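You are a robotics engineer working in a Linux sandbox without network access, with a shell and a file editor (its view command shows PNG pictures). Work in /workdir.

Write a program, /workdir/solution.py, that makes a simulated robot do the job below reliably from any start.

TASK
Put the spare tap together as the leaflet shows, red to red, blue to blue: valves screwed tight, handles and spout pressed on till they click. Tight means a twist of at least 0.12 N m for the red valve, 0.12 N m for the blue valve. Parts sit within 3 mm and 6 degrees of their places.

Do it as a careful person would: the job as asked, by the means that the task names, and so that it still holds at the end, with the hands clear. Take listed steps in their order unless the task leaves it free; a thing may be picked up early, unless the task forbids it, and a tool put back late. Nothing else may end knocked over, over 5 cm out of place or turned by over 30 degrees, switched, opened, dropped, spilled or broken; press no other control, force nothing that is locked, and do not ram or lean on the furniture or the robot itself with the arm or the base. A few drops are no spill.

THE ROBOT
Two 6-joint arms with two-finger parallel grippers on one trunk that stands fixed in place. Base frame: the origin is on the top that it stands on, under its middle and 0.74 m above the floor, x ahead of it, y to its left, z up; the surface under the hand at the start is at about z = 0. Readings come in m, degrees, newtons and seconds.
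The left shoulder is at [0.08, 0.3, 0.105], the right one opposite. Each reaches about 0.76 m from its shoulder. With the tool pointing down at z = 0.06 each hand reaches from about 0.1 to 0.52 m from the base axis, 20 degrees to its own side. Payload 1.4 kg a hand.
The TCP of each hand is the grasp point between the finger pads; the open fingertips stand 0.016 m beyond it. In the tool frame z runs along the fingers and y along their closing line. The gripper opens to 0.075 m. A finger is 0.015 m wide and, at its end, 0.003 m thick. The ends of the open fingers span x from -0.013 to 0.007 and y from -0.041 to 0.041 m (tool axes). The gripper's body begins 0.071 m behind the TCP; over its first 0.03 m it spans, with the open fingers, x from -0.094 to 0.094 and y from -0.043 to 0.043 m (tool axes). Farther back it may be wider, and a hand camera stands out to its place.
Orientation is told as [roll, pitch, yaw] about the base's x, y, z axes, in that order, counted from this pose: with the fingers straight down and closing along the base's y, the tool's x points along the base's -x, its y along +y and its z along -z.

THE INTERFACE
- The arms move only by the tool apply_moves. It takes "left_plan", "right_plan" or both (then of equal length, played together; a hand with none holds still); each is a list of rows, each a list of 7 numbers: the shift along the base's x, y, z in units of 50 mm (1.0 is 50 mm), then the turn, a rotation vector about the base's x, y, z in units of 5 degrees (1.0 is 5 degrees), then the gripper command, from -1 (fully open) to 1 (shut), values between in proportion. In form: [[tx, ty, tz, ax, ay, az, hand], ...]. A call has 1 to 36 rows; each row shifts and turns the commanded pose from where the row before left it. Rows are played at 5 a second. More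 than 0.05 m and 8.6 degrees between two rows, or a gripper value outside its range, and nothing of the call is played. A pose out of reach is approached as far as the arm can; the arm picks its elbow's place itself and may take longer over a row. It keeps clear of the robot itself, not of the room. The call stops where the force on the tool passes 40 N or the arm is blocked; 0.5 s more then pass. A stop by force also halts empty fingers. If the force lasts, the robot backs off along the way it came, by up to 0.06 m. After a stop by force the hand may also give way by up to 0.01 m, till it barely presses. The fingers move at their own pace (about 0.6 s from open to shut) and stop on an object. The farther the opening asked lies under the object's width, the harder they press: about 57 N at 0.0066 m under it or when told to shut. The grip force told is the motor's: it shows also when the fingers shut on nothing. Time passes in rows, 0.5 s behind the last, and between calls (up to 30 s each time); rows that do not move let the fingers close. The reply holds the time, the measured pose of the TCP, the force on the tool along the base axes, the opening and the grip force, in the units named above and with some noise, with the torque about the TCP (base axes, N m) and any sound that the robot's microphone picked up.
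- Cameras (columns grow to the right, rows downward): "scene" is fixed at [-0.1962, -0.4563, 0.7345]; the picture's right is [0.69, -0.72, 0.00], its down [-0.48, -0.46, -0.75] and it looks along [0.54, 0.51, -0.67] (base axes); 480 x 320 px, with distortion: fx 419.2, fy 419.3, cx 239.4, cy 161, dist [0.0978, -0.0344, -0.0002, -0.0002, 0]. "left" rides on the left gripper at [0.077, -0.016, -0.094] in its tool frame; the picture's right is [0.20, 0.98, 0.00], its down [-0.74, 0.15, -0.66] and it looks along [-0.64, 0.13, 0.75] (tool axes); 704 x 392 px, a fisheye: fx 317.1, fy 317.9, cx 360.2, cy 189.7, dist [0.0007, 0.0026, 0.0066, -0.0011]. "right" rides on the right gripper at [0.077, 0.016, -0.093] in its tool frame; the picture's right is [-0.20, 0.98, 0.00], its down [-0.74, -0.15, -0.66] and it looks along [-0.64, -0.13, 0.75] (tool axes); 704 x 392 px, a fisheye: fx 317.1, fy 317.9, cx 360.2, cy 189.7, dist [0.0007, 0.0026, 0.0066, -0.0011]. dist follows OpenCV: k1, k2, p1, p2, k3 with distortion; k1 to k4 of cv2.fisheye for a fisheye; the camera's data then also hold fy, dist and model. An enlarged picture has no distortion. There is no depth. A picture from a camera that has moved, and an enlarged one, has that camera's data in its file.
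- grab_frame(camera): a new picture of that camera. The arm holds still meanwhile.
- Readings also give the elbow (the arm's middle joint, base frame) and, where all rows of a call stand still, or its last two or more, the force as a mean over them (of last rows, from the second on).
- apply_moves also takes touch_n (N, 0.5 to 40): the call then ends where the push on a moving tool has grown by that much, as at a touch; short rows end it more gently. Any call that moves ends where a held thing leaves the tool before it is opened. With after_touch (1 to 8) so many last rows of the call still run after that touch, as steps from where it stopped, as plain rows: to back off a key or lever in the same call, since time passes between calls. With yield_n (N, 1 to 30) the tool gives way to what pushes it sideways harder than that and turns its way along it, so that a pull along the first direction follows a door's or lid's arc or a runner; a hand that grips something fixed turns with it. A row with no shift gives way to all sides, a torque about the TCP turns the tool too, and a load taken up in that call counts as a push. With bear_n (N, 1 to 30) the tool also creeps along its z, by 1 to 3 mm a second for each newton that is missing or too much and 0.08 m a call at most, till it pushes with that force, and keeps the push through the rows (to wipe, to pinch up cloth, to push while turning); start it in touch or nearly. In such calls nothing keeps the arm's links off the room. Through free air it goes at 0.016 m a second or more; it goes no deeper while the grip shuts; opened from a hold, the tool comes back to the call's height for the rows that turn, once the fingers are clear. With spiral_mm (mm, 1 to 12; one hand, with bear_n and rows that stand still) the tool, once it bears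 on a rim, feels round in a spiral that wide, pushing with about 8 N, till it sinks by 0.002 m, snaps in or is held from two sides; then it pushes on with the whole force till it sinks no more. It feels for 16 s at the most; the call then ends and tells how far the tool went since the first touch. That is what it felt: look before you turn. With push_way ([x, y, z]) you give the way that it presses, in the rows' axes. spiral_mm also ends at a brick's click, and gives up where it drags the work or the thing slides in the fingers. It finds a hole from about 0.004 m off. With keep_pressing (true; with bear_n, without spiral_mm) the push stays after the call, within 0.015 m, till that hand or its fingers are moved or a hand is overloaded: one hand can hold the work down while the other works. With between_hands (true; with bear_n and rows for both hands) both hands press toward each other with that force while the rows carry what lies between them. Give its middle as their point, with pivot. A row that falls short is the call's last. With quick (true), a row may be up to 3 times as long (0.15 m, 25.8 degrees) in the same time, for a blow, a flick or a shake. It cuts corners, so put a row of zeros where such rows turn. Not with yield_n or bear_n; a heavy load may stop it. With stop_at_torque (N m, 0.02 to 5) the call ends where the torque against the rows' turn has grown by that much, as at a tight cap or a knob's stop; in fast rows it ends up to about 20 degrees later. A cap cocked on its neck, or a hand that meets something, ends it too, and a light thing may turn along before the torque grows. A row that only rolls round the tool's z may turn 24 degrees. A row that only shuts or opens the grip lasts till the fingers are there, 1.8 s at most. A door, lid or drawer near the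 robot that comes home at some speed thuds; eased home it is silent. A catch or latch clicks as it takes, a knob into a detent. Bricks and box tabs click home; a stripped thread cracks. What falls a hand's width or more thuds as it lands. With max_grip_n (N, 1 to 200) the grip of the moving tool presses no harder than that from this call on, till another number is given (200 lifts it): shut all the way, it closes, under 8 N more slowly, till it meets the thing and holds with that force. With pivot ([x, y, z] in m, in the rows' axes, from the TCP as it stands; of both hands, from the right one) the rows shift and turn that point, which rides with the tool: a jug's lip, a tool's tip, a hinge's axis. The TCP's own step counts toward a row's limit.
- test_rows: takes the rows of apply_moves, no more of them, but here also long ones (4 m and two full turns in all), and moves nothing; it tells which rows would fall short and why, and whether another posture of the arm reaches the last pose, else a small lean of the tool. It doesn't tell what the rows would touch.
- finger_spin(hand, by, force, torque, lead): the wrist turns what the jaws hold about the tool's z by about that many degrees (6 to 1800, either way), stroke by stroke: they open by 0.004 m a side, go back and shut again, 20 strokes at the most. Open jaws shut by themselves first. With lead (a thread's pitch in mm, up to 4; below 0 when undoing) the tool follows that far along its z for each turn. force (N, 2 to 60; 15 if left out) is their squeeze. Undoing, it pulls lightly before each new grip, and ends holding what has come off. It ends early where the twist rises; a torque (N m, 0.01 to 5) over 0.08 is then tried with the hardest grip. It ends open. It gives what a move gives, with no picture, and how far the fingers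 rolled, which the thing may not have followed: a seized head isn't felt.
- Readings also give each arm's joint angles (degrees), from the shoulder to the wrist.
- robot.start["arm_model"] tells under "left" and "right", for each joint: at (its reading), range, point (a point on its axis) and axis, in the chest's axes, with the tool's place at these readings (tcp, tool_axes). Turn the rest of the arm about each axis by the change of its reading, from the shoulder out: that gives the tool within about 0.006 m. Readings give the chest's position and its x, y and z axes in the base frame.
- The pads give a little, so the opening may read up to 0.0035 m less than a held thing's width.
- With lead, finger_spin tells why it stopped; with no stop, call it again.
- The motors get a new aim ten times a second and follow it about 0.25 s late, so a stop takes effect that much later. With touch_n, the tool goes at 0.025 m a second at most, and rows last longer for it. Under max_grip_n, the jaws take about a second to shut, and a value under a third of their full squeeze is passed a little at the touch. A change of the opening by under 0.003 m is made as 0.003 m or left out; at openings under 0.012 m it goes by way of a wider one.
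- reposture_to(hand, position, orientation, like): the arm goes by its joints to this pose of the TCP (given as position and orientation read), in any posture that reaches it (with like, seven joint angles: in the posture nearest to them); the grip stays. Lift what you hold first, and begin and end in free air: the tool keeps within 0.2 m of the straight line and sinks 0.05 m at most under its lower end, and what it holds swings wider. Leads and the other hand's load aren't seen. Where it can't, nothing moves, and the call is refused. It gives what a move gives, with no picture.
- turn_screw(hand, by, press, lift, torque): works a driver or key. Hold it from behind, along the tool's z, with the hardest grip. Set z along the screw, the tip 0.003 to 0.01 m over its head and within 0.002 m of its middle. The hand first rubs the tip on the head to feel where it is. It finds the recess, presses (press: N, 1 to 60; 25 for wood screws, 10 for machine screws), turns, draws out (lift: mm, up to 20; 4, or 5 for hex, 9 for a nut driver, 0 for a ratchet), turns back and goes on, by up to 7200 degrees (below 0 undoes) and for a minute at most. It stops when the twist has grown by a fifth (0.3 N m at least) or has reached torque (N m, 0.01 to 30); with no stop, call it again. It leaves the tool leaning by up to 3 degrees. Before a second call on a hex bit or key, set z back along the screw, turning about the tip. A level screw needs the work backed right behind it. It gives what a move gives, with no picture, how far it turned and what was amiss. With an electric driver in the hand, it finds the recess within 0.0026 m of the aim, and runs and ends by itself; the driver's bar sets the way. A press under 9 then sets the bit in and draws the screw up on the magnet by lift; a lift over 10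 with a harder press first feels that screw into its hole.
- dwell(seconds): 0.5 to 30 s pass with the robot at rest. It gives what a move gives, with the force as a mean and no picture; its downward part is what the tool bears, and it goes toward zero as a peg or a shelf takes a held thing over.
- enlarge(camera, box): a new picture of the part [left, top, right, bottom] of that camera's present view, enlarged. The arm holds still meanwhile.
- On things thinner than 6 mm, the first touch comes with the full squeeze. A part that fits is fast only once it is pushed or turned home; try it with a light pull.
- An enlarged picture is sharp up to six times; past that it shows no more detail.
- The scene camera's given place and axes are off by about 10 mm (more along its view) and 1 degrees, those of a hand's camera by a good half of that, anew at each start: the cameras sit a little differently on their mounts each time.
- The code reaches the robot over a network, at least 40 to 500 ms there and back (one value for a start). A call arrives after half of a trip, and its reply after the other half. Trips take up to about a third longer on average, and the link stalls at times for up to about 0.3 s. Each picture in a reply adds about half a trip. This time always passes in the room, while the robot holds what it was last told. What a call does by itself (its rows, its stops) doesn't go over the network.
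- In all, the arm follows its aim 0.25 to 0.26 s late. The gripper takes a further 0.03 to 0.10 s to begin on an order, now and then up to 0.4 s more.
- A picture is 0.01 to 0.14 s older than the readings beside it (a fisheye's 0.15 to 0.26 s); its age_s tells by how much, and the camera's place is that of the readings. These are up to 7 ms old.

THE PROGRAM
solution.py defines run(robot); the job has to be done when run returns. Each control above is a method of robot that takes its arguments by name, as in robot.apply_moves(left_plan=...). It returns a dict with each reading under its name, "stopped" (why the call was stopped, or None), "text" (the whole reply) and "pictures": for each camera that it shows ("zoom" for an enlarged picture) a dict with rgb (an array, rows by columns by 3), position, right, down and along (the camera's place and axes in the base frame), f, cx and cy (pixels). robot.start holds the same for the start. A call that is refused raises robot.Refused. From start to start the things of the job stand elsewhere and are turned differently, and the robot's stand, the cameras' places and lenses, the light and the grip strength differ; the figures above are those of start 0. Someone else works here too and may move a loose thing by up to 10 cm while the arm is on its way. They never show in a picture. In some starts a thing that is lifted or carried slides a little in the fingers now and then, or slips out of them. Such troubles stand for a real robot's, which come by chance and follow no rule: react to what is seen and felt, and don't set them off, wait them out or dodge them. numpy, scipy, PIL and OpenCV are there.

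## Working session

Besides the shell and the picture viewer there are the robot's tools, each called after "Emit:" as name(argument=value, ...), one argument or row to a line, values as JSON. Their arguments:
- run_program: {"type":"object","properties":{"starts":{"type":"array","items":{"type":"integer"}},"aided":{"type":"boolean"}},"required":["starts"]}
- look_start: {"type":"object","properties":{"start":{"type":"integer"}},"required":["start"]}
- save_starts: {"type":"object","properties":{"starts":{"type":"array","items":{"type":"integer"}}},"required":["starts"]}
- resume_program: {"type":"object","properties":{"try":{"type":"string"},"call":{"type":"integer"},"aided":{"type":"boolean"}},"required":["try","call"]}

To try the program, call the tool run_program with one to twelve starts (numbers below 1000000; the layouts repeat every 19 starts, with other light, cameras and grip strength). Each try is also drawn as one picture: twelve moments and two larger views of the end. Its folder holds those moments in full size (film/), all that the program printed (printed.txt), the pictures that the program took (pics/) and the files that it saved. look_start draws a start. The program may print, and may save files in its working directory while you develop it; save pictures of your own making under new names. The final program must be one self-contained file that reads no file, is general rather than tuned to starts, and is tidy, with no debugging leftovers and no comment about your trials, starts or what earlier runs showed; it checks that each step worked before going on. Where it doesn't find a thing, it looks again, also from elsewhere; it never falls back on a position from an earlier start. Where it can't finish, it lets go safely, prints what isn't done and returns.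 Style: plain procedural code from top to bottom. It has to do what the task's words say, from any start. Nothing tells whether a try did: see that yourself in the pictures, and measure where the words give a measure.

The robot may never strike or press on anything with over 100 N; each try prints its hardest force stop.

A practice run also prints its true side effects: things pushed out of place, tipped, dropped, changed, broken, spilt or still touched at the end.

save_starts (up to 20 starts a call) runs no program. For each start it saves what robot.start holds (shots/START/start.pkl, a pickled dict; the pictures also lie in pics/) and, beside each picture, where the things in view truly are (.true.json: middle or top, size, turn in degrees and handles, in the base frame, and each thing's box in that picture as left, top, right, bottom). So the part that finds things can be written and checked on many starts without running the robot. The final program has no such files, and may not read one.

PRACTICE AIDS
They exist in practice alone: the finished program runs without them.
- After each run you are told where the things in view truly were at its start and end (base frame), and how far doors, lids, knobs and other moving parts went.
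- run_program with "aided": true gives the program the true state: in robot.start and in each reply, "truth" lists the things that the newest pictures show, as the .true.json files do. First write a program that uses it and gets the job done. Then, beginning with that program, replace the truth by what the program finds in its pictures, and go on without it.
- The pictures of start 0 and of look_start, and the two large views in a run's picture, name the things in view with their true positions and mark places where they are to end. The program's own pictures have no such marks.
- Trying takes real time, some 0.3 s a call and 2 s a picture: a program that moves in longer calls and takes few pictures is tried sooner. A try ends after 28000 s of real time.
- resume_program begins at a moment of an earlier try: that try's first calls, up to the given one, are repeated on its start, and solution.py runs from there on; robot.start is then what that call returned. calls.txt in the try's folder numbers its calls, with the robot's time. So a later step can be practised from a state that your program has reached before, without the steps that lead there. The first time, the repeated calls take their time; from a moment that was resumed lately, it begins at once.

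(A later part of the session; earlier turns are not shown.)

```bash
cd /workdir; cat src/g_plan.py
```

```text
# ---------------------------------------------------------------- the parts, and how to hold them

FINGER_OUTLINE = np.array([(7, 0, -25), (7, 0, 0), (6, 0, 16), (-6, 0, 17), (-14, 0, 0), (-34, 0, -25)]) * MM


def leaning(lean, turn=0.0):
    """A tool that points down a part's axis and closes along its y, then leans about y."""
    return about(1, lean * DEG) @ DOWN @ about(2, turn * DEG)


def finger_rim(R):
    t = np.linspace(0, 1, 20)[:, None]
    return np.vstack([a + t * (b - a) for a, b in zip(FINGER_OUTLINE[:-1], FINGER_OUTLINE[1:])]) @ R.T


def grasp_list(rows):
    """Tool frames in a part's frame, with the opening to come with, the width held, a drawback, and whether it can seat the part."""
    return dict(zip(("tool", "opening", "width", "cost", "seats"), map(np.array, zip(*rows))))


def some(grasps, which):
    return {key: column[which] for key, column in grasps.items()}


def joined(*lists):
    return {key: np.concatenate([grasps[key] for grasps in lists]) for key in lists[0]}


def tips_height(tool, opening):
    x, y, z, place = np.moveaxis(tool[..., 2, :], -1, 0)
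    return place + 0.0167 * z - 0.006 * np.abs(x) - (opening / 2 + 0.002) * np.abs(y)


def valve_grasps():
    """On the hexagon, or else, to get a valve out of a corner, on its thread or stem, with one finger brushing it, or end to end."""
    rows, lying = [], on_its_side(0, 0, 0)
    holds = ((0.0203, 1, 0.022, 0.0), (0.0152, -1, 0.019, 0.2), (0.0385, 1, 0.007, 0.4), (0.049, 1, 0.007, 0.6))
    for (edge, way, width, drawback), lean, turn, roll, spare in product(
            holds, (-45, -50, -55, -60, -65, -70, -80, -90, -100, -110, -120, -130), (0, 180), (0, -12, 12, -24, 24), (2, 4, 7, 11)):
        R, opening = leaning(lean, turn), width + 2 * spare * MM
        rim = finger_rim(R)
        for depth in np.arange(0.0095, 0.003, -0.001):
            x = depth - rim[:, 0].max()
            tool = flat(0, 0, roll * DEG) @ frame([x, 0, edge - way * (way * rim[np.abs(rim[:, 0] + x) < 0.012, 2]).min()], R)
            if tips_height(lying @ tool, opening) > 0.0015:
                cost = drawback + abs(roll) / 50 + 2 / spare - 0.18 + (0.0095 - depth) * 60
                rows.append((tool, opening, width, cost, drawback == 0 and lean > -85 and abs(roll) < 20))
                if spare == 4 and lean % 10 == 0:
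                    rows += [(tool @ frame([0, side * (0.0035 + width / 10), 0]), opening, width, cost + 0.9, False) for side in (-1, 1)]
                break
    for lean, turn, shift in product((0, -12, 12, -24, 24), (0, 180), (0, -0.003, 0.003)):
        tool = flat(0, shift, 90 * DEG) @ upright_grasp(lean, 1.5, 9) @ flat(0, 0, turn * DEG)
        rows.append((inv(lying) @ tool, 0.074, 0.062, 0.5 + abs(shift) * 80, False))
    return grasp_list(rows)


def upright_grasp(lean, lowest, middle):
    """From above, the fingertips down to one height and the pads centred on the axis at another."""
    R = leaning(lean)
    rim = finger_rim(R)
    z = lowest * MM - rim[:, 2].min()
    level = rim[np.abs(rim[:, 2] + z - middle * MM) < 0.001, 0]
    return frame([-(level.min() + level.max()) / 2, 0, z], R)


def upright_grasps(turn, lowest, middle, width, openings):
    return grasp_list((flat(0, 0, turn * DEG) @ upright_grasp(lean, lowest, middle), opening, width,
                       (lean / 35) ** 2 + 0.3 * k, True)
                      for lean in (0, -10, 10, -20, 20, -30, 30, -35, 35, -40, 40) for k, opening in enumerate(openings))


def overturned_grasps(turn, lowest, middle, width, openings):
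    """On a shroud or handle that lies upside down."""
    return grasp_list((frame([0, 0, 0.027], about(2, turn * DEG) @ about(1, np.pi)) @ upright_grasp(lean, lowest, middle), opening, width,
                       0.3 * k, False) for lean in (0, -20, 20, -30, 30, -35, 35, -40, 40, -45, 45) for k, opening in enumerate(openings))


def shroud_grasps():
    on_side = grasp_list((frame([0, 0, 0.011], leaning(side * lean)) @ frame([0.002, 0, -0.004]), opening, 0.038, 0.3 * k, False)
                         for lean in range(50, 131, 5) for side in (-1, 1) for k, opening in enumerate((0.066, 0.052)))
    return joined(upright_grasps(0, 4, 9, 0.038, (0.066, 0.052)), on_side, overturned_grasps(0, 8, 17, 0.038, (0.066, 0.052)))


def handle_grasps():
    on_knobs = grasp_list((flat(0, 0, 45 * DEG) @ frame([side * 0.016, 0, 0.0174], leaning(side * lean)) @ frame([0.002, 0, -0.005]),
                           0.064, 0.045, 0.4, False) for lean in range(30, 111, 10) for side in (-1, 1))
    return joined(upright_grasps(45, 11, 19, 0.026, (0.056, 0.044)), on_knobs, overturned_grasps(45, 14.5, 21, 0.024, (0.05, 0.04)))


def spout_grasps():
    """On the rising tube, so that a push goes straight down the spigot, with the camera beside the bow, where it sees the collar;
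    or with the fingertips alone, for a spout that lies on the table."""
    standing = grasp_list((frame([0, 0, z * MM], about(2, side * turn * DEG) @ leaning(lean)) @ frame([0.004, 0, -0.003]),
                           0.046, 0.018, ((lean - 15) / 30) ** 2 + abs(z - 55) / 100, True)
                          for z, lean, turn, side in product((35, 50, 65, 80), (0, 10, 20, 25, 30, 40), range(70, 151, 10), (-1, 1)))
    lying = grasp_list((frame([0, 0, z * MM], about(2, side * turn * DEG) @ leaning(way * lean)) @ frame([0, 0, -0.0105 - abs(turn - 90) * 1e-4]),
                        0.04, 0.018, 1 + abs(turn - 90) / 100, lean < 70 and way > 0)
                       for z, lean, turn, side, way in product((35, 55, 70, 78), (45, 50, 55, 60, 75, 90, 105, 120), (60, 75, 90, 105, 120),
                                                               (-1, 1), (-1, 1)))
    grasps = joined(standing, lying)
    balls = np.vstack([hand_balls(hand, 0.046) for hand in HANDS])
    X = apply(np.stack([backed(grasps["tool"], d) for d in (0, 0.02, 0.04)], 1), balls[:, :3])
    room = room_to(part_blocks("spout", np.eye(4)), X, balls[:, 3]).min(1)
    return some({**grasps, "cost": grasps["cost"] + np.maximum(1 - room / 0.008, 0)}, room > 0.003)


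def turns(step):
    return flat(0, 0, np.arange(0, 360, step) * DEG)


def balls_of(points):
    return np.array(points, float) * MM


def part_blocks(kind, T):
    if kind == "valve":
        return [drum(T, 9.5, 0, 16), drum(T, 13.5, 16, 19), drum(T, 11.5, 19, 37), drum(T, 3.5, 37, 62)]
    if kind == "shroud":
        return [drum(T, 19.5, 0, 27)]
    if kind == "handle":
        return [drum(T, 11.8, 0, 27)] + [rod(*apply(T, np.array([(x, y, 19), (-x, -y, 19)]) * MM), 0.005) for x, y in ((24, 0), (0, 24))]
    line = apply(T, SPOUT_LINE)
    return [rod(a, b, 0.01) for a, b in zip(line[:-1], line[1:])]


SPOUT_LINE = np.array([(0, 0, 0)] + [(50 - 50 * np.cos(a), 0, 83 + 50 * np.sin(a))
                                     for a in np.linspace(0, np.pi, 7)] + [(100, 0, 74)]) * MM
THREAD, PITCH = 0.006, 0.002
KINDS = {
    "valve": {
        "model": VALVE, "rolls": (0, 20, 40), "grasps": valve_grasps(), "seat": 0.06, "way_in": 0.03, "mouths": (0.016,),
        "pick_turns": turns(360), "seat_turns": turns(10), "radius": 0.03, "rests": ((96, 0), (0, 0)),
        "balls": balls_of([(0, 0, 8, 9), (0, 0, 18, 13), (0, 0, 28, 11), (0, 0, 45, 4), (0, 0, 58, 4)])},
    "shroud": {
        "model": SHROUD, "rolls": (0,), "grasps": shroud_grasps(), "seat": 0.076, "way_in": 0.052, "mouths": (0.046, 0.021),
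        "pick_turns": turns(15), "seat_turns": turns(15), "radius": 0.024, "rests": ((0, 0), (95, 0), (180, 0)),
        "releases": ((0, 0, 0), (20, 0, 0.2), (35, 0, 0.5), (95, 0, 1.6), (180, 0, 3)),
        "balls": balls_of([(x, y, z, 8) for x, y in ((12, 0), (-12, 0), (0, 12), (0, -12)) for z in (7, 20)])},
    "handle": {
        "model": HANDLE, "rolls": (0,), "grasps": handle_grasps(), "seat": 0.1065, "way_in": 0.026, "mouths": (0.0155,),
        "pick_turns": turns(90), "seat_turns": turns(90), "radius": 0.03, "rests": ((0, 0), (55, 45), (168, 45), (180, 0)),
        "releases": ((0, -45, 0), (18, -45, 0.15), (55, -45, 0.8), (72, -45, 1.0), (84, -45, 1.5), (180, -45, 3)),
        "balls": balls_of([(0, 0, 10, 11)] + [(x, y, 19, 6) for x, y in ((23, 0), (-23, 0), (0, 23), (0, -23))])},
    "spout": {
        "model": SPOUT, "rolls": (0,), "grasps": spout_grasps(), "seat": 0.082, "way_in": 0.032, "mouths": (0.023,),
        "pick_turns": turns(360), "seat_turns": turns(360), "radius": 0.08, "rests": ((90, 90), (90, -90)),
        "balls": np.vstack([np.c_[np.linspace(a, b, 3 + 3 * (a[2] == 0)), [0.011] * (3 + 3 * (a[2] == 0))] for a, b in zip(SPOUT_LINE[:-1], SPOUT_LINE[1:])]
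                           + [balls_of([(0, 0, -14, 7)])])},
}


def kind_of(name):
    return name.split()[-1]


def stands(T):
    return T[2, 2] > 0.95


def middle_of(name, T):
    return (T @ MIDDLES[kind_of(name)])[:3, 3]


def lowest_point(kind, T):
    return min(apply(T, outline(KINDS[kind]["model"], apply(inv(T), eye), 0.002)[0])[:, 2].min() for eye in 9 * np.eye(3)[:2])


def resting(kind, tilt, spin):
    """A part that is spun about its axis, then tilted, and touches the table, its middle over the origin."""
    T = frame(R=about(1, tilt * DEG) @ about(2, spin * DEG)) @ inv(MIDDLES[kind])
    return raised(T, -lowest_point(kind, T))


def post(tap, name):
    """The foot of the post on which a part belongs, turned as the part has to be."""
    return tap @ {"red": flat(0, 0.078), "blue": flat(0, -0.078), "spout": flat(0, 0, np.pi)}[name.split()[0]]


def seat(tap, name):
    return post(tap, name) @ frame([0, 0, KINDS[kind_of(name)]["seat"]])


# The tap's board is fixed in the room: the wall is this far behind it; the sill and the pane are this far to its right, and this high.
BACK_WALL = 0.405
WINDOW = ((0.665, 0.145), (0.785, 2.0))


def scenery(job, without=None):
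    """Everything on the table, but for one part."""
    tap = job["tap"]
    blocks = fixtures(job) + [drum(tap, 16, 0, 82), rod(*apply(tap, [(0, -0.07, 0.045), (0, 0.07, 0.045)]), 0.01)]
    blocks += [drum(post(tap, colour), radius, 0, top) for colour in COLOURS for radius, top in ((20, 76), (27, 30))]
    blocks += [drum(np.eye(4), 50, 0, 70), drum(np.eye(4), 25, 0, 900), block(flat(tap[0, 3] + BACK_WALL + 0.5, 0), (0.5, 2, 2))]
    blocks += [block(flat(0, tap[1, 3] - distance - 0.5), (2, 0.5, height)) for distance, height in WINDOW]
    blocks += [block(job["things"]["leaflet"] @ frame([0.075, 0, 0.132], about(1, 30 * DEG)) @ frame([0.05, 0, 0]), (0.052, 0.212, 0.155))]
    for name, T in job["parts"].items():
        if name != without:
            blocks += part_blocks(kind_of(name), T) + [block(T @ frame([0.05, 0, 0.095]), (0.04, 0, 0.025), 0.0, 0.008)] * (name == "spout")
    return blocks


def other_hand(hand):
    return HANDS[hand == "left"]


def mirrored(hand, degrees):
    """A posture that is given for the right arm."""
    return np.array(degrees) * DEG * ([1] * 6 if hand == "right" else [-1, 1, 1, 1, -1, -1])


PARKED = (-58, -38, 103, 82, 24, 111)


def obstacles(job, hand, without=None, other_posture=None):
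    """What one arm has to keep clear of: the scenery and the other arm, parked unless its posture is given."""
    other = other_hand(hand)
    shoulder, elbow, wrist, tool = chain(other, mirrored(other, PARKED) if other_posture is None else other_posture)
    return scenery(job, without) + [
        drum(frame(arm_base(other)), 50, 0, 70), rod(shoulder, elbow, 0.055), rod(elbow, wrist, 0.055),
        rod(wrist, tool[:3, 3], 0.07), rod(*apply(tool, [(-0.07, 0, -0.09), (0.085, 0, -0.1)]), 0.055)]


def ease(arm, tools, gaps, blocks):
    """How well a hand gets through each sequence of tool frames: up to 2, and -9 where it doesn't."""
    q = motor_posture(arm, tools)
    room = joint_room(q).min(-1)
    ok = (room > 1 * DEG) & (np.abs(np.diff(q, axis=-2)).max((-1, -2), initial=0) < 40 * DEG)
    score, gaps = np.full(room.shape, -9.0), np.broadcast_to(gaps, room.shape)
    for gap in np.unique(gaps[ok]):
        these = ok & (gaps == gap)
        clear = np.concatenate([clearance(arm, chunk, hand_balls(arm["hand"], gap), blocks, True).min(-1)
                                for chunk in np.array_split(q[these], these.sum() // 200 + 1)])
        roomy = 1.5 * np.sqrt(np.clip(clear / 0.01, 0, 1)) + 0.5 * np.minimum(room[these] / (8 * DEG), 1)
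        score[these] = np.where(clear > -0.004, roomy + 700 * np.minimum(clear, 0), -9)
    return score


STAND_OFF, LIFT = 0.04, 0.03


def pick_ease(arm, grasps, poses, blocks, floor=0.0):
    """For each pose of a part and each grasp: how well it can be taken or put down, the fingertips staying above a floor."""
    tools = poses[:, None] @ grasps["tool"]
    ways = np.stack([backed(tools, STAND_OFF), backed(tools, 0.018), tools, raised(tools, LIFT - 0.004)], -3)
    return np.where(tips_height(tools, grasps["opening"]) > floor, ease(arm, ways, grasps["opening"], blocks), -9)


def seat_ease(arm, kind, grasps, poses, blocks):
    way_in = KINDS[kind]["way_in"]
    tools = raised(poses[:, None] @ grasps["tool"], THREAD * (kind == "valve"))
    down = np.stack([raised(tools, way_in), raised(tools, way_in / 2), tools], -3)
    away = np.stack([tools, backed(tools, 0.015), backed(tools, 0.03)], -3)
    return np.minimum(ease(arm, down, grasps["width"], blocks), ease(arm, away, grasps["width"] + 0.016, blocks) + 0.3)


def best_transfer(arm, kind, grasps, pose, ends, blocks, end_ease):
    """The best grasp, with the poses of the part at which it begins and ends; grasps like those that failed count less."""
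    starts = pose @ (turns(30) if kind == "valve" and stands(pose) else KINDS[kind]["pick_turns"])
    pick = pick_ease(arm, grasps, starts, blocks, lowest_point(kind, pose) - 0.004 * (kind == "valve"))
    for failed in arm["failed"]:
        change = inv(failed) @ starts[:, None] @ grasps["tool"]
        pick -= 0.6 * (norm(change[..., :3, 3], axis=-1) < 0.012) * (np.trace(change[..., :3, :3], axis1=-2, axis2=-1) > 2.85)
    shortlist = np.argsort(grasps["cost"] - pick.max(0))[:250]
    shortlist = shortlist[pick.max(0)[shortlist] > -9]
    if not len(shortlist) or not len(ends):
        return {"score": -9}
    pick, grasps = pick[:, None, shortlist], some(grasps, shortlist)
    put = end_ease(grasps)
    score = 0.6 * np.minimum(pick, put) + 0.2 * (pick + put) - grasps["cost"]
    i, j, g = np.unravel_index(score.argmax(), score.shape)
    return {**some(grasps, g), "score": score.max(), "hand": arm["hand"], "start": starts[i], "end": ends[j]}


def plan_seating(job, name, seats):
    """The best hand and grasp to bring a part from where it is to one of these poses on the tap."""
    kind, plans = kind_of(name), []
    for arm in job["arms"].values():
        blocks = obstacles(job, arm["hand"], name)
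        plans.append(best_transfer(arm, kind, seating_grasps(kind), job["parts"][name], seats, blocks,
                                   lambda grasps: seat_ease(arm, kind, grasps, seats, blocks)))
    return {**max(plans, key=lambda plan: plan["score"]), "to_seat": True}


def seating_grasps(kind):
    grasps = some(KINDS[kind]["grasps"], KINDS[kind]["grasps"]["seats"])
    return {**grasps, "cost": grasps["cost"] + (kind == "valve") * np.abs(grasps["tool"][:, 2, 2] + 0.55)}


def releases(kind, pose, spots):
    """Poses at which to let a part go, and their drawbacks: one that has toppled is turned up as far as the hand can lean, just over a spot."""
    if "releases" not in KINDS[kind] or stands(pose):
        return spots, np.zeros(len(spots))
    ways = [(raised(resting(kind, side * tilt, spin), height), cost + 20 * height)
            for (tilt, spin, cost), side, height in product(KINDS[kind]["releases"], (-1, 1), (0, 0.012, 0.025))]
    return np.concatenate([spots @ T for T, _ in ways]), np.repeat([cost for _, cost in ways], len(spots))


def plan_relay(job, name, seats):
    """The best hand and grasp to bring a part to a free spot from which it can be seated."""
    kind, spots, plans, onward = kind_of(name), free_spots(job, name), [], []
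    blocks = {hand: obstacles(job, hand, name) for hand in HANDS}
    for hand, arm in job["arms"].items():
        grasps = seating_grasps(kind)
        grasps = some(grasps, np.argsort(grasps["cost"] + 9 * (tips_height(spots[0] @ grasps["tool"], grasps["opening"]) < 0))[:400 // len(seats)])
        onward.append((np.minimum(pick_ease(arm, grasps, spots, blocks[hand]), seat_ease(arm, kind, grasps, seats, blocks[hand]).max(0))
                       - grasps["cost"]).max(1))
    onward = np.max(onward, 0)
    spots = spots[onward > max(onward.max(initial=0) - 0.4, -3)]
    spots, costs = releases(kind, job["parts"][name], spots[::len(spots) // 40 + 1])
    for hand, arm in job["arms"].items():
        plans.append(best_transfer(arm, kind, KINDS[kind]["grasps"], job["parts"][name], spots, blocks[hand],
                                   lambda grasps: pick_ease(arm, grasps, spots, blocks[hand]) - costs[:, None]))
    plan = max(plans, key=lambda plan: plan["score"])
    return {**plan, "score": min(plan["score"], onward.max(initial=-9)) - 0.5, "to_seat": False}


def seats_for(job, name):
    """The poses that a part may be given on the tap; a spout that is picked off the table is first stood in its socket anyhow."""
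    fallen = name == "spout" and not stands(job["parts"][name])
    return seat(job["tap"], name) @ (turns(20) if fallen else KINDS[kind_of(name)]["seat_turns"])


def plan_transfer(job, name):
    """Chooses hand and grasp to bring a part to its seat or, where none does that well, to a better spot first."""
    seats = seats_for(job, name)
    plan = plan_seating(job, name, seats)
    if plan["score"] < 0.8:
        plan = max(plan, plan_relay(job, name, seats), key=lambda plan: plan["score"])
    if plan["score"] < -6:
        raise Trouble(f"no hand can get at the {name}")
    return plan


def free_spots(job, name):
    """Poses in which a part can be put down on open table; for a spout that stands, turned otherwise in its hole."""
    kind, T = kind_of(name), job["parts"][name]
    if name == "spout" and stands(T):
        spots = T @ flat(0, 0, np.outer((-1, 1), np.arange(0, 101, 10)) * DEG)
        free = room_to(scenery(job, name), apply(spots, SPOUT_LINE[3:]), 0.014) > 0.008
        free[:, 0] = True
        return spots[np.minimum.accumulate(free, 1)]
    x, y = (v.ravel() for v in np.meshgrid(np.arange(0.12, 0.45, 0.04), np.arange(-0.48, 0.49, 0.04)))
    blocks = scenery(job, name) + [drum(frame(arm_base(hand)), 95, 0, 100) for hand in HANDS]
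    room = room_to(blocks, np.c_[x, y, 0 * x + 0.015][:, None], 0.0)
    free = (room >= min(max(0.055, KINDS[kind]["radius"] + 0.015), np.sort(room)[-8])) & (np.abs(y - job["tap"][1, 3]) < 0.45)
    rest = {"valve": on_its_side(0, 0, 0), "spout": resting("spout", 90, 90 * np.sign(T[2, 1]))}.get(kind, np.eye(4))
    return flat(x[free, None], y[free, None], np.arange(0, 360, 30) * DEG).reshape(-1, 4, 4) @ rest


SPARE_TURN = 30 * DEG


def plan_strokes(job, name):
    """Chooses a hand, its grasp on a valve in its post at the start of a stroke, the stroke's angle and a way to come by."""
    yaws, plans = np.arange(360, 0, -10) * DEG, []
    place = seat(job["tap"], name)
    for arm, lean in product(job["arms"].values(), (0, -15, 15, -30, 30)):
        blocks = obstacles(job, arm["hand"], name)
        grasps = flat(0, 0, yaws) @ upright_grasp(lean, 21.5, 28)
        turning = ease(arm, np.stack([place @ grasps, raised(place, THREAD) @ grasps], 1), 0.04, blocks)
        for way in np.array([(0, 0, -50), (-35, 0, -10), (35, 0, -10)]) * MM:
            tools = np.stack([raised(place, THREAD) @ grasps @ frame(way * t) for t in (1, 0.5)], 1)
            coming = ease(arm, tools, 0.05, blocks)
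            for span in (120, 60):
                worst = np.min([np.roll(turning, -k) for k in range(span // 10 + 4)] + [coming], 0)
                score = worst + span / 200 - abs(lean) / 60 - 0.03 * np.abs(motor_posture(arm, place @ grasps)[:, 5] + span * DEG / 2)
                k = score.argmax()
                plans.append({"score": score[k], "hand": arm["hand"], "tool": grasps[k], "span": span * DEG, "way": way})
    plan = max(plans, key=lambda plan: plan["score"])
    if plan["score"] < -3:
        raise Trouble(f"no hand has room to turn the {name}")
    return plan


def as_held(arm):
    return grasp_list([(inv(arm["held"]), arm["gap"] + 0.016, arm["gap"], 0.0, True)])


def handiest(arm, poses, score):
    """Of the poses of a held part with a good score, one that is near the arm's present posture."""
    if not len(poses) or score.max() < -3:
        raise Trouble(f"the {arm['load']} can't be put there as it is held")
    return poses[np.argmax(score - 0.1 * np.abs(motor_posture(arm, poses @ inv(arm["held"])) - arm["q"]).max(1))]
```

```bash
cd /workdir; cat src/h_act.py src/j_run.py; sed -n 1,250p src/i_steps.py
```

```text
# ---------------------------------------------------------------- moving

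def read_pose(reply, hand):
    R = Rotation.from_euler("xyz", reply[hand + "_orientation"], degrees=True).as_matrix()
    return frame(reply[hand + "_position"], R @ DOWN)


def new_job(robot):
    job = {"robot": robot, "arms": {}, "things": {}, "parts": {}, "on_tap": set(), "clicked": set(), "fallen": set()}
    for hand in HANDS:
        tool = read_pose(robot.start, hand)
        job["arms"][hand] = {"hand": hand, "errors": USUAL_ERRORS, "sightings": [], "q": inverse(hand, tool), "slack": np.zeros(6),
                             "mount": inv(tool) @ camera_of(robot.start["pictures"][hand])["T"], "opening": OPEN, "load": None,
                             "failed": []}
    note_readings(job, robot.start)
    return job


def note_readings(job, reply):
    for hand, arm in job["arms"].items():
        q = inverse(hand, read_pose(reply, hand))
        arm["slack"] = np.clip(arm["slack"] + (q - arm["q"]) / max(arm["errors"][10], 0.1 * DEG), -1, 1)
        arm.update(q=q, gap=reply[hand + "_finger_gap"], force=np.array(reply[hand + "_wrist_force"]))


def call(job, control, **arguments):
    try:
        reply = getattr(job["robot"], control)(**arguments)
    except job["robot"].Refused as refusal:
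        raise Trouble(f"{control} was refused: {refusal}")
    if "left_position" in reply:
        note_readings(job, reply)
    return reply


def tool_of(arm):
    return true_tool(arm["hand"], arm["errors"], arm["q"], arm["slack"])


def play(job, paths, pace=1.0, rest=0, **options):
    """Leads the arms through close sequences of postures."""
    plans = {}
    for hand, path in paths.items():
        arm = job["arms"][hand]
        plans[hand] = rows_through(forward(hand, np.vstack([arm["q"], path])), 1 - 2 * arm["opening"] / OPEN, pace)
    count = max(map(len, plans.values())) + rest
    for first in range(0, count, 36):
        rows = {hand + "_plan": (plan + [[0.0] * 6 + plan[-1][6:]] * (count - len(plan)))[first:first + 36] for hand, plan in plans.items()}
        reply = call(job, "apply_moves", **rows, **options)
        if reply["stopped"]:
            return reply
    for hand, path in paths.items():
        arm = job["arms"][hand]
        for left_to_go in arm["q"] - path:
            arm["slack"] = np.where(np.abs(left_to_go) > 1.5 * DEG, np.sign(left_to_go), arm["slack"])
    return reply


def follow(job, arm, tools, pace, rest=0, **options):
    """Leads a hand through a close sequence of true tool frames, the first being where it is."""
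    q = motor_posture(arm, tools)
    slack = np.clip(arm["slack"] + (q[1:] - q[0]) / (0.05 * DEG), -1, 1)
    return play(job, {arm["hand"]: q[1:] + arm["errors"][10] * slack}, pace, rest, **options)


def glide(job, arm, T, pace=0.4, rest=0, **options):
    """Moves a hand straight to where it is truly at T."""
    start = tool_of(arm)
    t = np.linspace(0, 1, int(apart(start, T) / 0.004 + norm(untwist(inv(start) @ T)[3:]) / (2 * DEG)) + 2)[:, None]
    R = rot(t * rvec(T[:3, :3] @ start[:3, :3].T)) @ start[:3, :3]
    return follow(job, arm, frame(start[:3, 3] + t * (T[:3, 3] - start[:3, 3]), R), pace, rest, **options)


def press(job, arm, force, rows, **options):
    """Lets a hand creep straight down till it pushes with that force."""
    ends = forward(arm["hand"], motor_posture(arm, np.array([tool_of(arm), raised(tool_of(arm), -0.01)])))
    way = [float(v) for v in unit(ends[1, :3, 3] - ends[0, :3, 3])]
    still = [[0.0] * 6 + [1 - 2 * arm["opening"] / OPEN]] * rows
    return call(job, "apply_moves", **{arm["hand"] + "_plan": still}, bear_n=force, push_way=way, **options)


GIVE = np.array([0.25, 0.25, 0.35, 5.5, 5.5, 5.5]) * DEG


def bear_down(job, arm, force):
    """Winds each soft joint up by its share, so that the hand pushes down harder by that force, and no more to the side."""
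    levers = (forward(arm["hand"], arm["q"] + 1e-4 * np.eye(6)) - forward(arm["hand"], arm["q"]))[:, 2, 3] / 1e-4
    return play(job, {arm["hand"]: between(arm["q"], arm["q"] - force * levers * GIVE)[1:]}, 0.12, 3)


def settle_at(job, arm, T, within=0.0007):
    """Glides to T, and again while the readings show that the hand has stopped short."""
    for _ in range(4):
        if glide(job, arm, T, rest=2)["stopped"] or apart(tool_of(arm), T) > 0.009:
            raise Trouble(f"the {arm['hand']} hand met something")
        if apart(tool_of(arm), T) < within:
            break


def set_opening(job, arm, opening, **options):
    arm["opening"] = min(opening, OPEN)
    return call(job, "apply_moves", **{arm["hand"] + "_plan": [[0.0] * 6 + [1 - 2 * arm["opening"] / OPEN]] * 2}, **options)


def load_balls(arm):
    if arm["load"] is None:
        return hand_balls(arm["hand"], max(arm["gap"], arm["opening"]))
    balls = KINDS[kind_of(arm["load"])]["balls"]
    return hand_balls(arm["hand"], arm["gap"], np.c_[apply(arm["held"], balls[:, :3]), balls[:, 3]])


def travel(job, arm, q):
    """Takes an arm round all known obstacles to a posture, the slower the nearer it is to them."""
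    for _ in range(2):
        blocks = obstacles(job, arm["hand"], arm["load"], job["arms"][other_hand(arm["hand"])]["q"])
        corners = find_path(arm, arm["q"], q, load_balls(arm), blocks)
        path = np.vstack([between(a, b, 2 * DEG)[1:] for a, b in zip(corners[:-1], corners[1:])])
        pace = np.interp(clearance(arm, path, load_balls(arm), blocks), (0.015, 0.06), (0.3, 0.8))
        reply = play(job, {arm["hand"]: path}, pace, 3)
        if reply["stopped"]:
            raise Trouble(f"the {arm['hand']} arm was stopped on its way: {reply['stopped']}")
        if np.abs(arm["q"] - q).max() < 4 * DEG:
            return
    raise Trouble(f"the {arm['hand']} arm didn't get where it should")


def make_way(job, hand):
    """Parks the other arm, and gives this one."""
    other = job["arms"][other_hand(hand)]
    if np.abs(other["q"] - mirrored(other["hand"], PARKED)).max() > 6 * DEG:
        travel(job, other, mirrored(other["hand"], PARKED))
    return job["arms"][hand]


# ---------------------------------------------------------------- looking

def look(job, arm):
    reply = call(job, "grab_frame", camera=arm["hand"])
    cam = prepare(camera_of(reply["pictures"][arm["hand"]]))
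    cam.update({key: arm[key] for key in ("hand", "q", "slack", "gap")})
    aim_camera(job, cam)
    if "tap" in job:
        mark_taken(job, cam)
    return cam


def look_closer(job, cam, model, T):
    """An enlarged picture of a shape that is in the hand camera's present view."""
    uv = project(cam, apply(T, outline(model, apply(inv(T), cam["T"][:3, 3]), 0.004)[0]))
    size = min(np.ptp(uv, axis=0).max() + 50, 300)
    corner = np.clip((uv.min(0) + uv.max(0) - size) / 2, 0, np.array(cam["hidden"].shape[::-1]) - size)
    reply = call(job, "enlarge", camera=cam["hand"], box=[int(v) for v in np.r_[corner, corner + size]])
    zoom = camera_of(reply["pictures"]["zoom"])
    zoom = {**zoom, "rgb": cv2.resize(zoom["rgb"], None, fx=0.75, fy=0.75, interpolation=cv2.INTER_AREA),
            "f": zoom["f"] * 0.75, "c": (zoom["c"] + 0.5) * 0.75 - 0.5}
    zoom = prepare(zoom, cam["cast"])
    zoom.update({key: cam[key] for key in ("hand", "q", "slack", "gap")})
    return aim_camera(job, zoom)


def screened(job, cam, without):
    """A picture that knows which things other than one may hide what lies behind them."""
    solids = placed(TAP, job["tap"]) if without != "tap" else []
    if "holder" in job["things"] and without != "holder":
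        solids = solids + placed(HOLDER[:1], job["things"]["holder"])
    arm = job["arms"][cam["hand"]]
    for name, T in job["parts"].items():
        if name != without:
            solids = solids + placed(KINDS[kind_of(name)]["model"], cam["tool"] @ arm["held"] if name == arm["load"] else T)
    return {**cam, "screen": solids}


def refit(cam, model, T, axes, spread, reach, first=(0, 0, 0)):
    """Fits a shape that is near T; spread (mm, degrees) tells how it may have moved along and about the axes."""
    local = inv(axes) @ T
    model, spread = placed(model, local), np.array(spread) * np.repeat([MM, DEG], 3)
    fitted, quality, H = fit([cam], model, slide(cam, model, shifted(axes, first), reach)[1], spread, prior=axes)
    return fitted @ local, quality, H


def sight_tap(job, cam):
    """The tap's pose in this picture, or None; a good sighting also improves the arm's calibration."""
    view = screened(job, cam, "tap")
    if len(edges_in(view, TAP, job["tap"])[0]) < 110:
        return None
    T, quality, H = refit(view, TAP, job["tap"], job["tap"], (10, 10, 10, 2, 2, 2), 24)
    show(view, TAP, T, quality, job["tap"], job["tap"])
    if quality < 0.45:
        return None
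    note_sighting(job, cam, T, H)
    seen = inv(cam["T"]) @ T
    calibrate(job)
    return aim_camera(job, cam)["T"] @ seen


def viewpoint(job, arm, point, distance=0.2, unlike=()):
    """The best posture in which a hand's camera looks at a point, from another side than those in unlike, and its merit."""
    tilt, heading, roll = (v.ravel() * DEG for v in np.meshgrid((5, 15, 25, 35, 45), range(0, 360, 30), range(0, 360, 20)))
    R = about(2, heading) @ about(1, np.pi - tilt) @ about(2, roll)
    tools = frame(point - distance * R[..., 2], R @ about(0, -8 * DEG)) @ inv(arm["mount"])
    blocks = obstacles(job, arm["hand"])
    q = motor_posture(arm, tools)
    ok = joint_room(q) > 3 * DEG
    if not ok.any():
        return None, -9
    q, way, tilt = q[ok], -R[ok, :, 2], tilt[ok]
    room = clearance(arm, q, hand_balls(arm["hand"], OPEN), blocks)
    sight = room_to(blocks, point + way[:, None] * np.arange(0.06, distance, 0.01)[:, None], 0.0)
    merit = np.minimum(room / 0.03, 1) + np.minimum(sight / 0.03, 1) - tilt - 0.1 * np.abs(q - arm["q"]).max(1) - 9 * (room < 0.015)
    for eye in unlike:
        merit -= 2 * np.maximum(1 - angle_between(way, eye - point) / (35 * DEG), 0)
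    return q[merit.argmax()], merit.max()


def clear_hands(job):
    """Lets go of everything and takes both hands out of the way."""
    for step in [free_hands] + [lambda job, hand=hand: make_way(job, hand) for hand in HANDS]:
        try:
            step(job)
        except Trouble as trouble:
            print(trouble)


def run(robot):
    job, to_do = new_job(robot), list(ORDER)
    try:
        survey(job)
    except Trouble as trouble:
        print(f"nothing is done: {trouble}")
        return
    while to_do and fit_part(job, to_do[0]):
        to_do.pop(0)
    clear_hands(job)
    print("not done: " + ", ".join(to_do) if to_do else "the tap is put together")


# ---------------------------------------------------------------- measuring a part

COLOURED = {"valve": np.vstack([r * about(2, np.arange(0, 360, 20) * DEG)[..., 0] + [0, 0, z]
                                for r, z in ((0.0093, 0.0033), (0.005, 0), (0.0065, 0.0373))]),
            "handle": 0.004 * about(2, np.arange(0, 360, 30) * DEG)[..., 0] + [0, 0, 0.026]}


def has_its_colour(cam, name, T):
    """False where the coloured places of a part are in sight and have another colour."""
    kind = kind_of(name)
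    if kind not in COLOURED:
        return True
    X = COLOURED[kind][in_sight(KINDS[kind]["model"], COLOURED[kind], apply(inv(T), cam["T"][:3, 3]))]
    uv = project(cam, apply(T, X))
    uv = uv[shows(cam, uv)]
    return len(uv) < 5 or sample(tint(cam, name.split()[0]), uv).mean() > 0.25


def match(job, cam, name, T, axes, spread, reach, rolls=(0,)):
    """The pose of a part that is near T in a picture, and the share of its edges that were found."""
    model, view = KINDS[kind_of(name)]["model"], screened(job, cam, name)
    sight = unit(axes[:3, 3] - cam["T"][:3, 3])
    tries = []
    for depths in ((0, -4, 4), (-2, 2, -7, 7)):
        tries += [refit(view, model, T @ flat(0, 0, turn * DEG), axes, spread, reach, sight * depth * MM) for turn in rolls for depth in depths]
        fitted, quality, _ = max(tries, key=lambda found: found[1])
        if quality > 0.5 or quality < 0.2:
            break
    show(view, model, fitted, quality, T, axes)
    return fitted, quality * (name == job["arms"][cam["hand"]]["load"] or has_its_colour(cam, name, fitted))


SURE = 0.33


def measure(job, cam, name, T, axes, spread, reach, sure=SURE):
    """The pose of a part that is near T, from a picture and an enlargement of it, or None if it isn't there."""
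    kind = kind_of(name)
    fitted, quality = match(job, cam, name, T, axes, spread, reach, KINDS[kind]["rolls"])
    if quality < sure:
        return None
    zoom = look_closer(job, cam, KINDS[kind]["model"], fitted)
    fitted, quality = match(job, zoom, name, fitted, fitted @ inv(T) @ axes, np.array(spread) * 0.6, 16)
    return spun_as(kind, fitted, T) if quality > sure else None


def spun_as(kind, fitted, T):
    """A fitted pose; that of a round part is spun about its axis as T is."""
    return frame(fitted[:3, 3], swing(T[:3, 2], fitted[:3, 2]) @ T[:3, :3]) if kind in ("valve", "shroud") else fitted


LEEWAY = {"valve": (3, 4, 4, 8, 4, 12), "shroud": (4, 4, 3, 1, 1, 8), "handle": (4, 4, 3, 1, 1, 8), "spout": (4, 4, 3, 1.5, 1.5, 8)}


def measuring_axes(name, T):
    return T @ MIDDLES["valve"] if kind_of(name) == "valve" else frame(middle_of(name, T))


def measure_loose(job, cam, name, T, unsure=1.0):
    """Notes where a part is if it is near T, and tells whether it is."""
    T = measure(job, cam, name, T, measuring_axes(name, T), np.array(LEEWAY[kind_of(name)]) * unsure, 24, 0.4 if name == "spout" else SURE)
    if T is not None:
        job["parts"][name] = T
    return T is not None


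def sees_held(job, arm, cam):
    """Notes how a hand holds its load, and tells whether the picture shows that."""
    name, T = arm["load"], cam["tool"] @ arm["held"]
    y, z = cam["tool"][:3, 1], T[:3, 2]
    x = unit(np.cross(y, z)) if abs(y @ z) < 0.7 else T[:3, 0]
    axes = frame(cam["tool"][:3, 3], np.c_[x, np.cross(z, x), z])
    if kind_of(name) == "handle":
        T = frame(T[:3, 3], axes[:3, :3] @ about(2, -45 * DEG))
    T = measure(job, cam, name, T, axes, (4, 1.5, 4, 2, 8, 12), 24) if arm["gap"] > 0.003 else None
    if T is not None:
        arm["held"] = inv(cam["tool"]) @ T
    return T is not None


def measure_held(job, arm, cam):
    if not sees_held(job, arm, cam):
        raise Trouble(f"the {arm['load']} " + ("has slipped from the fingers" if arm["gap"] < 0.003 else "sits awry in the fingers"))


# ---------------------------------------------------------------- keeping track of the parts

SURVEY = ((6, -12, 100, 79, -42, -77), (-5, -14, 90, 72, 45, 105), (22, -30, 100, 80, 35, 110), (-20, -35, 98, 82, 35, 108), PARKED)


def survey(job):
    """Lifts both hands, looks the table over, and finds the tap and everything round it."""
    arms, cams = job["arms"].values(), []
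    starts = {arm["hand"]: forward(arm["hand"], arm["q"]) for arm in arms}
    lifted = {hand: np.array([raised(T, 0.02), frame(T[:3, 3] * [1, 1, 0] + [-0.01, 0, 0.27], about(1, -33 * DEG) @ DOWN)])
              for hand, T in starts.items()}
    play(job, {hand: inverse(hand, T) for hand, T in lifted.items()})
    for posture in SURVEY:
        reply = play(job, {arm["hand"]: between(arm["q"], mirrored(arm["hand"], posture), 2 * DEG)[1:] for arm in arms}, rest=1)
        if reply["stopped"]:
            raise Trouble(f"the arms were stopped while looking round: {reply['stopped']}")
        cams += [look(job, arm) for arm in arms]
    for arm in arms:
        arm["mount"] = camera_mount(arm["hand"], [{**cam, "T": arm["mount"], "hidden": cam["blind"]} for cam in cams if cam["hand"] == arm["hand"]])
    find_tap(job, [aim_camera(job, cam) for cam in cams])
    job["things"]["leaflet"] = find_leaflet(cams)
    for cam in cams:
        mark_taken(job, cam)
    note_holder(job, cams)
    kit = find_board(job, cams, FILTER_BLOCK)
    if kit is not None:
        job["things"]["kit"] = flat(*kit[:2, 3], wrap(yaw_of(kit), np.pi))
    for kind in FINDERS:
        for found in agreed(job, cams, kind):
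            names = [f"{colour} {kind}" for colour in COLOURS if found["colour"] in (colour, None)]
            names = [name for name in names if name not in job["parts"]]
            if names:
                job["parts"][names[0]] = found["T"]


def look_round(job, postures):
    """Pictures of both hands' cameras from those of some postures high over the table for which there is room."""
    cams = []
    for hand, posture in product(HANDS, postures):
        arm, q = make_way(job, hand), mirrored(hand, posture)
        if clearance(arm, q, hand_balls(hand, OPEN), obstacles(job, hand)) > 0.02:
            arm["opening"] = OPEN
            travel(job, arm, q)
            cams.append(look(job, arm))
    return cams


def note_holder(job, cams):
    """Finds the holder anew, and the spout in it."""
    before = job["things"].pop("holder", None)
    holder = find_board(job, cams, HOLDER)
    if holder is not None and "spout" not in job["on_tap"]:
        spout, quality = find_spout(cams, holder)
        last = job["parts"].get("spout", holder)
        if quality > 0.58 or stands(last) and last[2, 3] < 0.05 and "spout" not in job["fallen"]:
            job["parts"]["spout"] = spout
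    if holder is not None or before is not None:
        job["things"]["holder"] = before if holder is None else holder


def leads(job, cams, name):
    """Poses at which the pictures suggest that a part may be, the likeliest first."""
    kind = kind_of(name)
    if kind == "spout":
        note_holder(job, cams)
        return [job["parts"][name]] if name in job["parts"] else []
    others = [T for other, T in job["parts"].items() if other != name and kind_of(other) == kind]
    return [found["T"] for found in agreed(job, cams, kind)
            if found["colour"] in (name.split()[0], None) and all(apart(found["T"], T) > 0.025 for T in others)][:3]


def plainly_in_view(job, cam, name, model, T):
    return apart(cam["T"], T) < 0.35 and len(edges_in(screened(job, cam, name), model, T)[0]) > 0.8 * len(
        edges_in({**cam, "hidden": np.zeros_like(cam["hidden"])}, model, T)[0]) and in_view(cam, model, T) > 0.6


def check_neighbours(job, cam, but):
    """Follows the holder and the other loose parts in a picture, which may have been moved."""
    holder = job["things"].get("holder")
    if holder is not None and plainly_in_view(job, cam, "holder", HOLDER, holder):
        T, quality, _ = refit(screened(job, cam, "holder"), HOLDER, holder, holder, (6, 6, 3, 1, 1, 3), 20)
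        show(screened(job, cam, "holder"), HOLDER, T, quality, holder, holder)
        if quality < 0.45:
            note_holder(job, [cam])
        else:
            job["things"]["holder"] = on_table(T)
    for name, T in list(job["parts"].items()):
        kind = kind_of(name)
        if name != but and name not in job["on_tap"] and plainly_in_view(job, cam, name, KINDS[kind]["model"], T):
            for lead in last_seen_or_leads(job, cam, name):
                fitted, quality = match(job, cam, name, lead, measuring_axes(name, lead), LEEWAY[kind], 16)
                if quality > SURE:
                    job["parts"][name] = shifted(lead, ((fitted - lead) @ MIDDLES[kind])[:3, 3] * [1, 1, 0]) if kind != "spout" else fitted
                    break


def last_seen_or_leads(job, cam, name):
    if name in job["parts"]:
        yield job["parts"][name]
    yield from leads(job, [cam], name)


def hover(job, name, point, unlike=()):
    """A picture of a part at a point from close by, taken by the hand that sees it better."""
    distance = 0.28 if name == "spout" else 0.2 - 0.02 * (point[2] > 0.06)
    views = {hand: viewpoint(job, job["arms"][hand], point, distance, unlike) for hand in HANDS}
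    hand = max(HANDS, key=lambda hand: views[hand][1])
    if views[hand][1] < -4:
        raise Trouble("no camera gets near enough")
    arm = make_way(job, hand)
    arm["opening"] = OPEN
    travel(job, arm, views[hand][0])
    cam = look(job, arm)
    sight_tap(job, cam)
    return cam


def unexplained_edges(job, cam, name):
    """The picture with all known things but one part hidden, except for the boards' tops, and its pixels that lie on an edge."""
    solids = screened(job, cam, name)["screen"]
    boxes = [solid for solid in solids if solid["kind"] == "box"]
    known = model_mask(cam, boxes, np.eye(4), 6)
    for solid in boxes:
        known &= ~hull_mask(cam, apply(solid["T"], (solid["half"] - [0.005, 0.005, 0]) * list(product((-1, 1), (-1, 1), [1]))))
    known |= cam["hidden"] | cam["taken"] | model_mask(cam, [solid for solid in solids if solid["kind"] != "box"], np.eye(4), 5)
    F = cv2.GaussianBlur(cam["features"], (0, 0), 0.8)
    return {**cam, "hidden": known}, np.hypot(norm(cv2.Sobel(F, -1, 1, 0), axis=2), norm(cv2.Sobel(F, -1, 0, 1), axis=2)) > 0.36


def busy_places(job, cams, name):
    """Points on the table round which the pictures show many edges that no known thing accounts for, the busiest first."""
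    cell, radius, busy, seen = 0.002, KINDS[kind_of(name)]["radius"], 0, 0
    for cam in cams:
        view, edges = unexplained_edges(job, cam, name)
        (on_edge, X), (in_picture, _) = (from_above(view, image, 0.014, cell) for image in (edges, np.ones(edges.shape)))
        busy, seen = busy + on_edge, seen + in_picture
    share = cv2.blur(busy / np.maximum(seen, 1), (5, 5))
    share, places = cv2.GaussianBlur(share * (share > 0.4), (0, 0), 0.55 * radius / cell), []
    while share.max() > 0.04:
        places.append(X[np.unravel_index(share.argmax(), share.shape)])
        share[norm(X - places[-1], axis=-1) < 1.5 * radius] = 0
    blocks = scenery(job, name)
    return [p for p in places if room_to(blocks, p[None] + 0.02 * UP, 0.0) > 0]


def resting_guesses(job, cam, name, point):
    """For each way in which a small part can rest near a point, the poses that agree best with a picture."""
    kind, view = kind_of(name), screened(job, cam, name)
    radius = KINDS[kind]["radius"]
    reach = int(0.8 * radius * cam["f"][0] / norm(point - cam["T"][:3, 3]))
    levels = (0, 0.023) if room_to(fixtures(job), point[None], 0.0) < radius / 2 else (0,)
    for (tilt, spin), level in product(KINDS[kind]["rests"], levels):
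        rest, tried = raised(resting(kind, tilt, spin), level), []
        height = middle_of(name, rest)[2]
        for yaw in np.arange(0, 360, 10) * DEG:
            T = flat(*on_level(cam, project(cam, point), height)[:2], yaw) @ rest
            score, slid = slide(view, KINDS[kind]["model"], T, reach)
            tried.append((score, shifted(T, on_level(cam, project(cam, middle_of(name, slid)), height) - middle_of(name, T))))
        yield from (T for _, T in sorted(tried, key=lambda pair: -pair[0])[:3])


def spout_guesses(cams, point):
    """A fallen spout may lean on things anyhow: breeds poses whose middle line runs along bundles of edges and ends in brass."""
```

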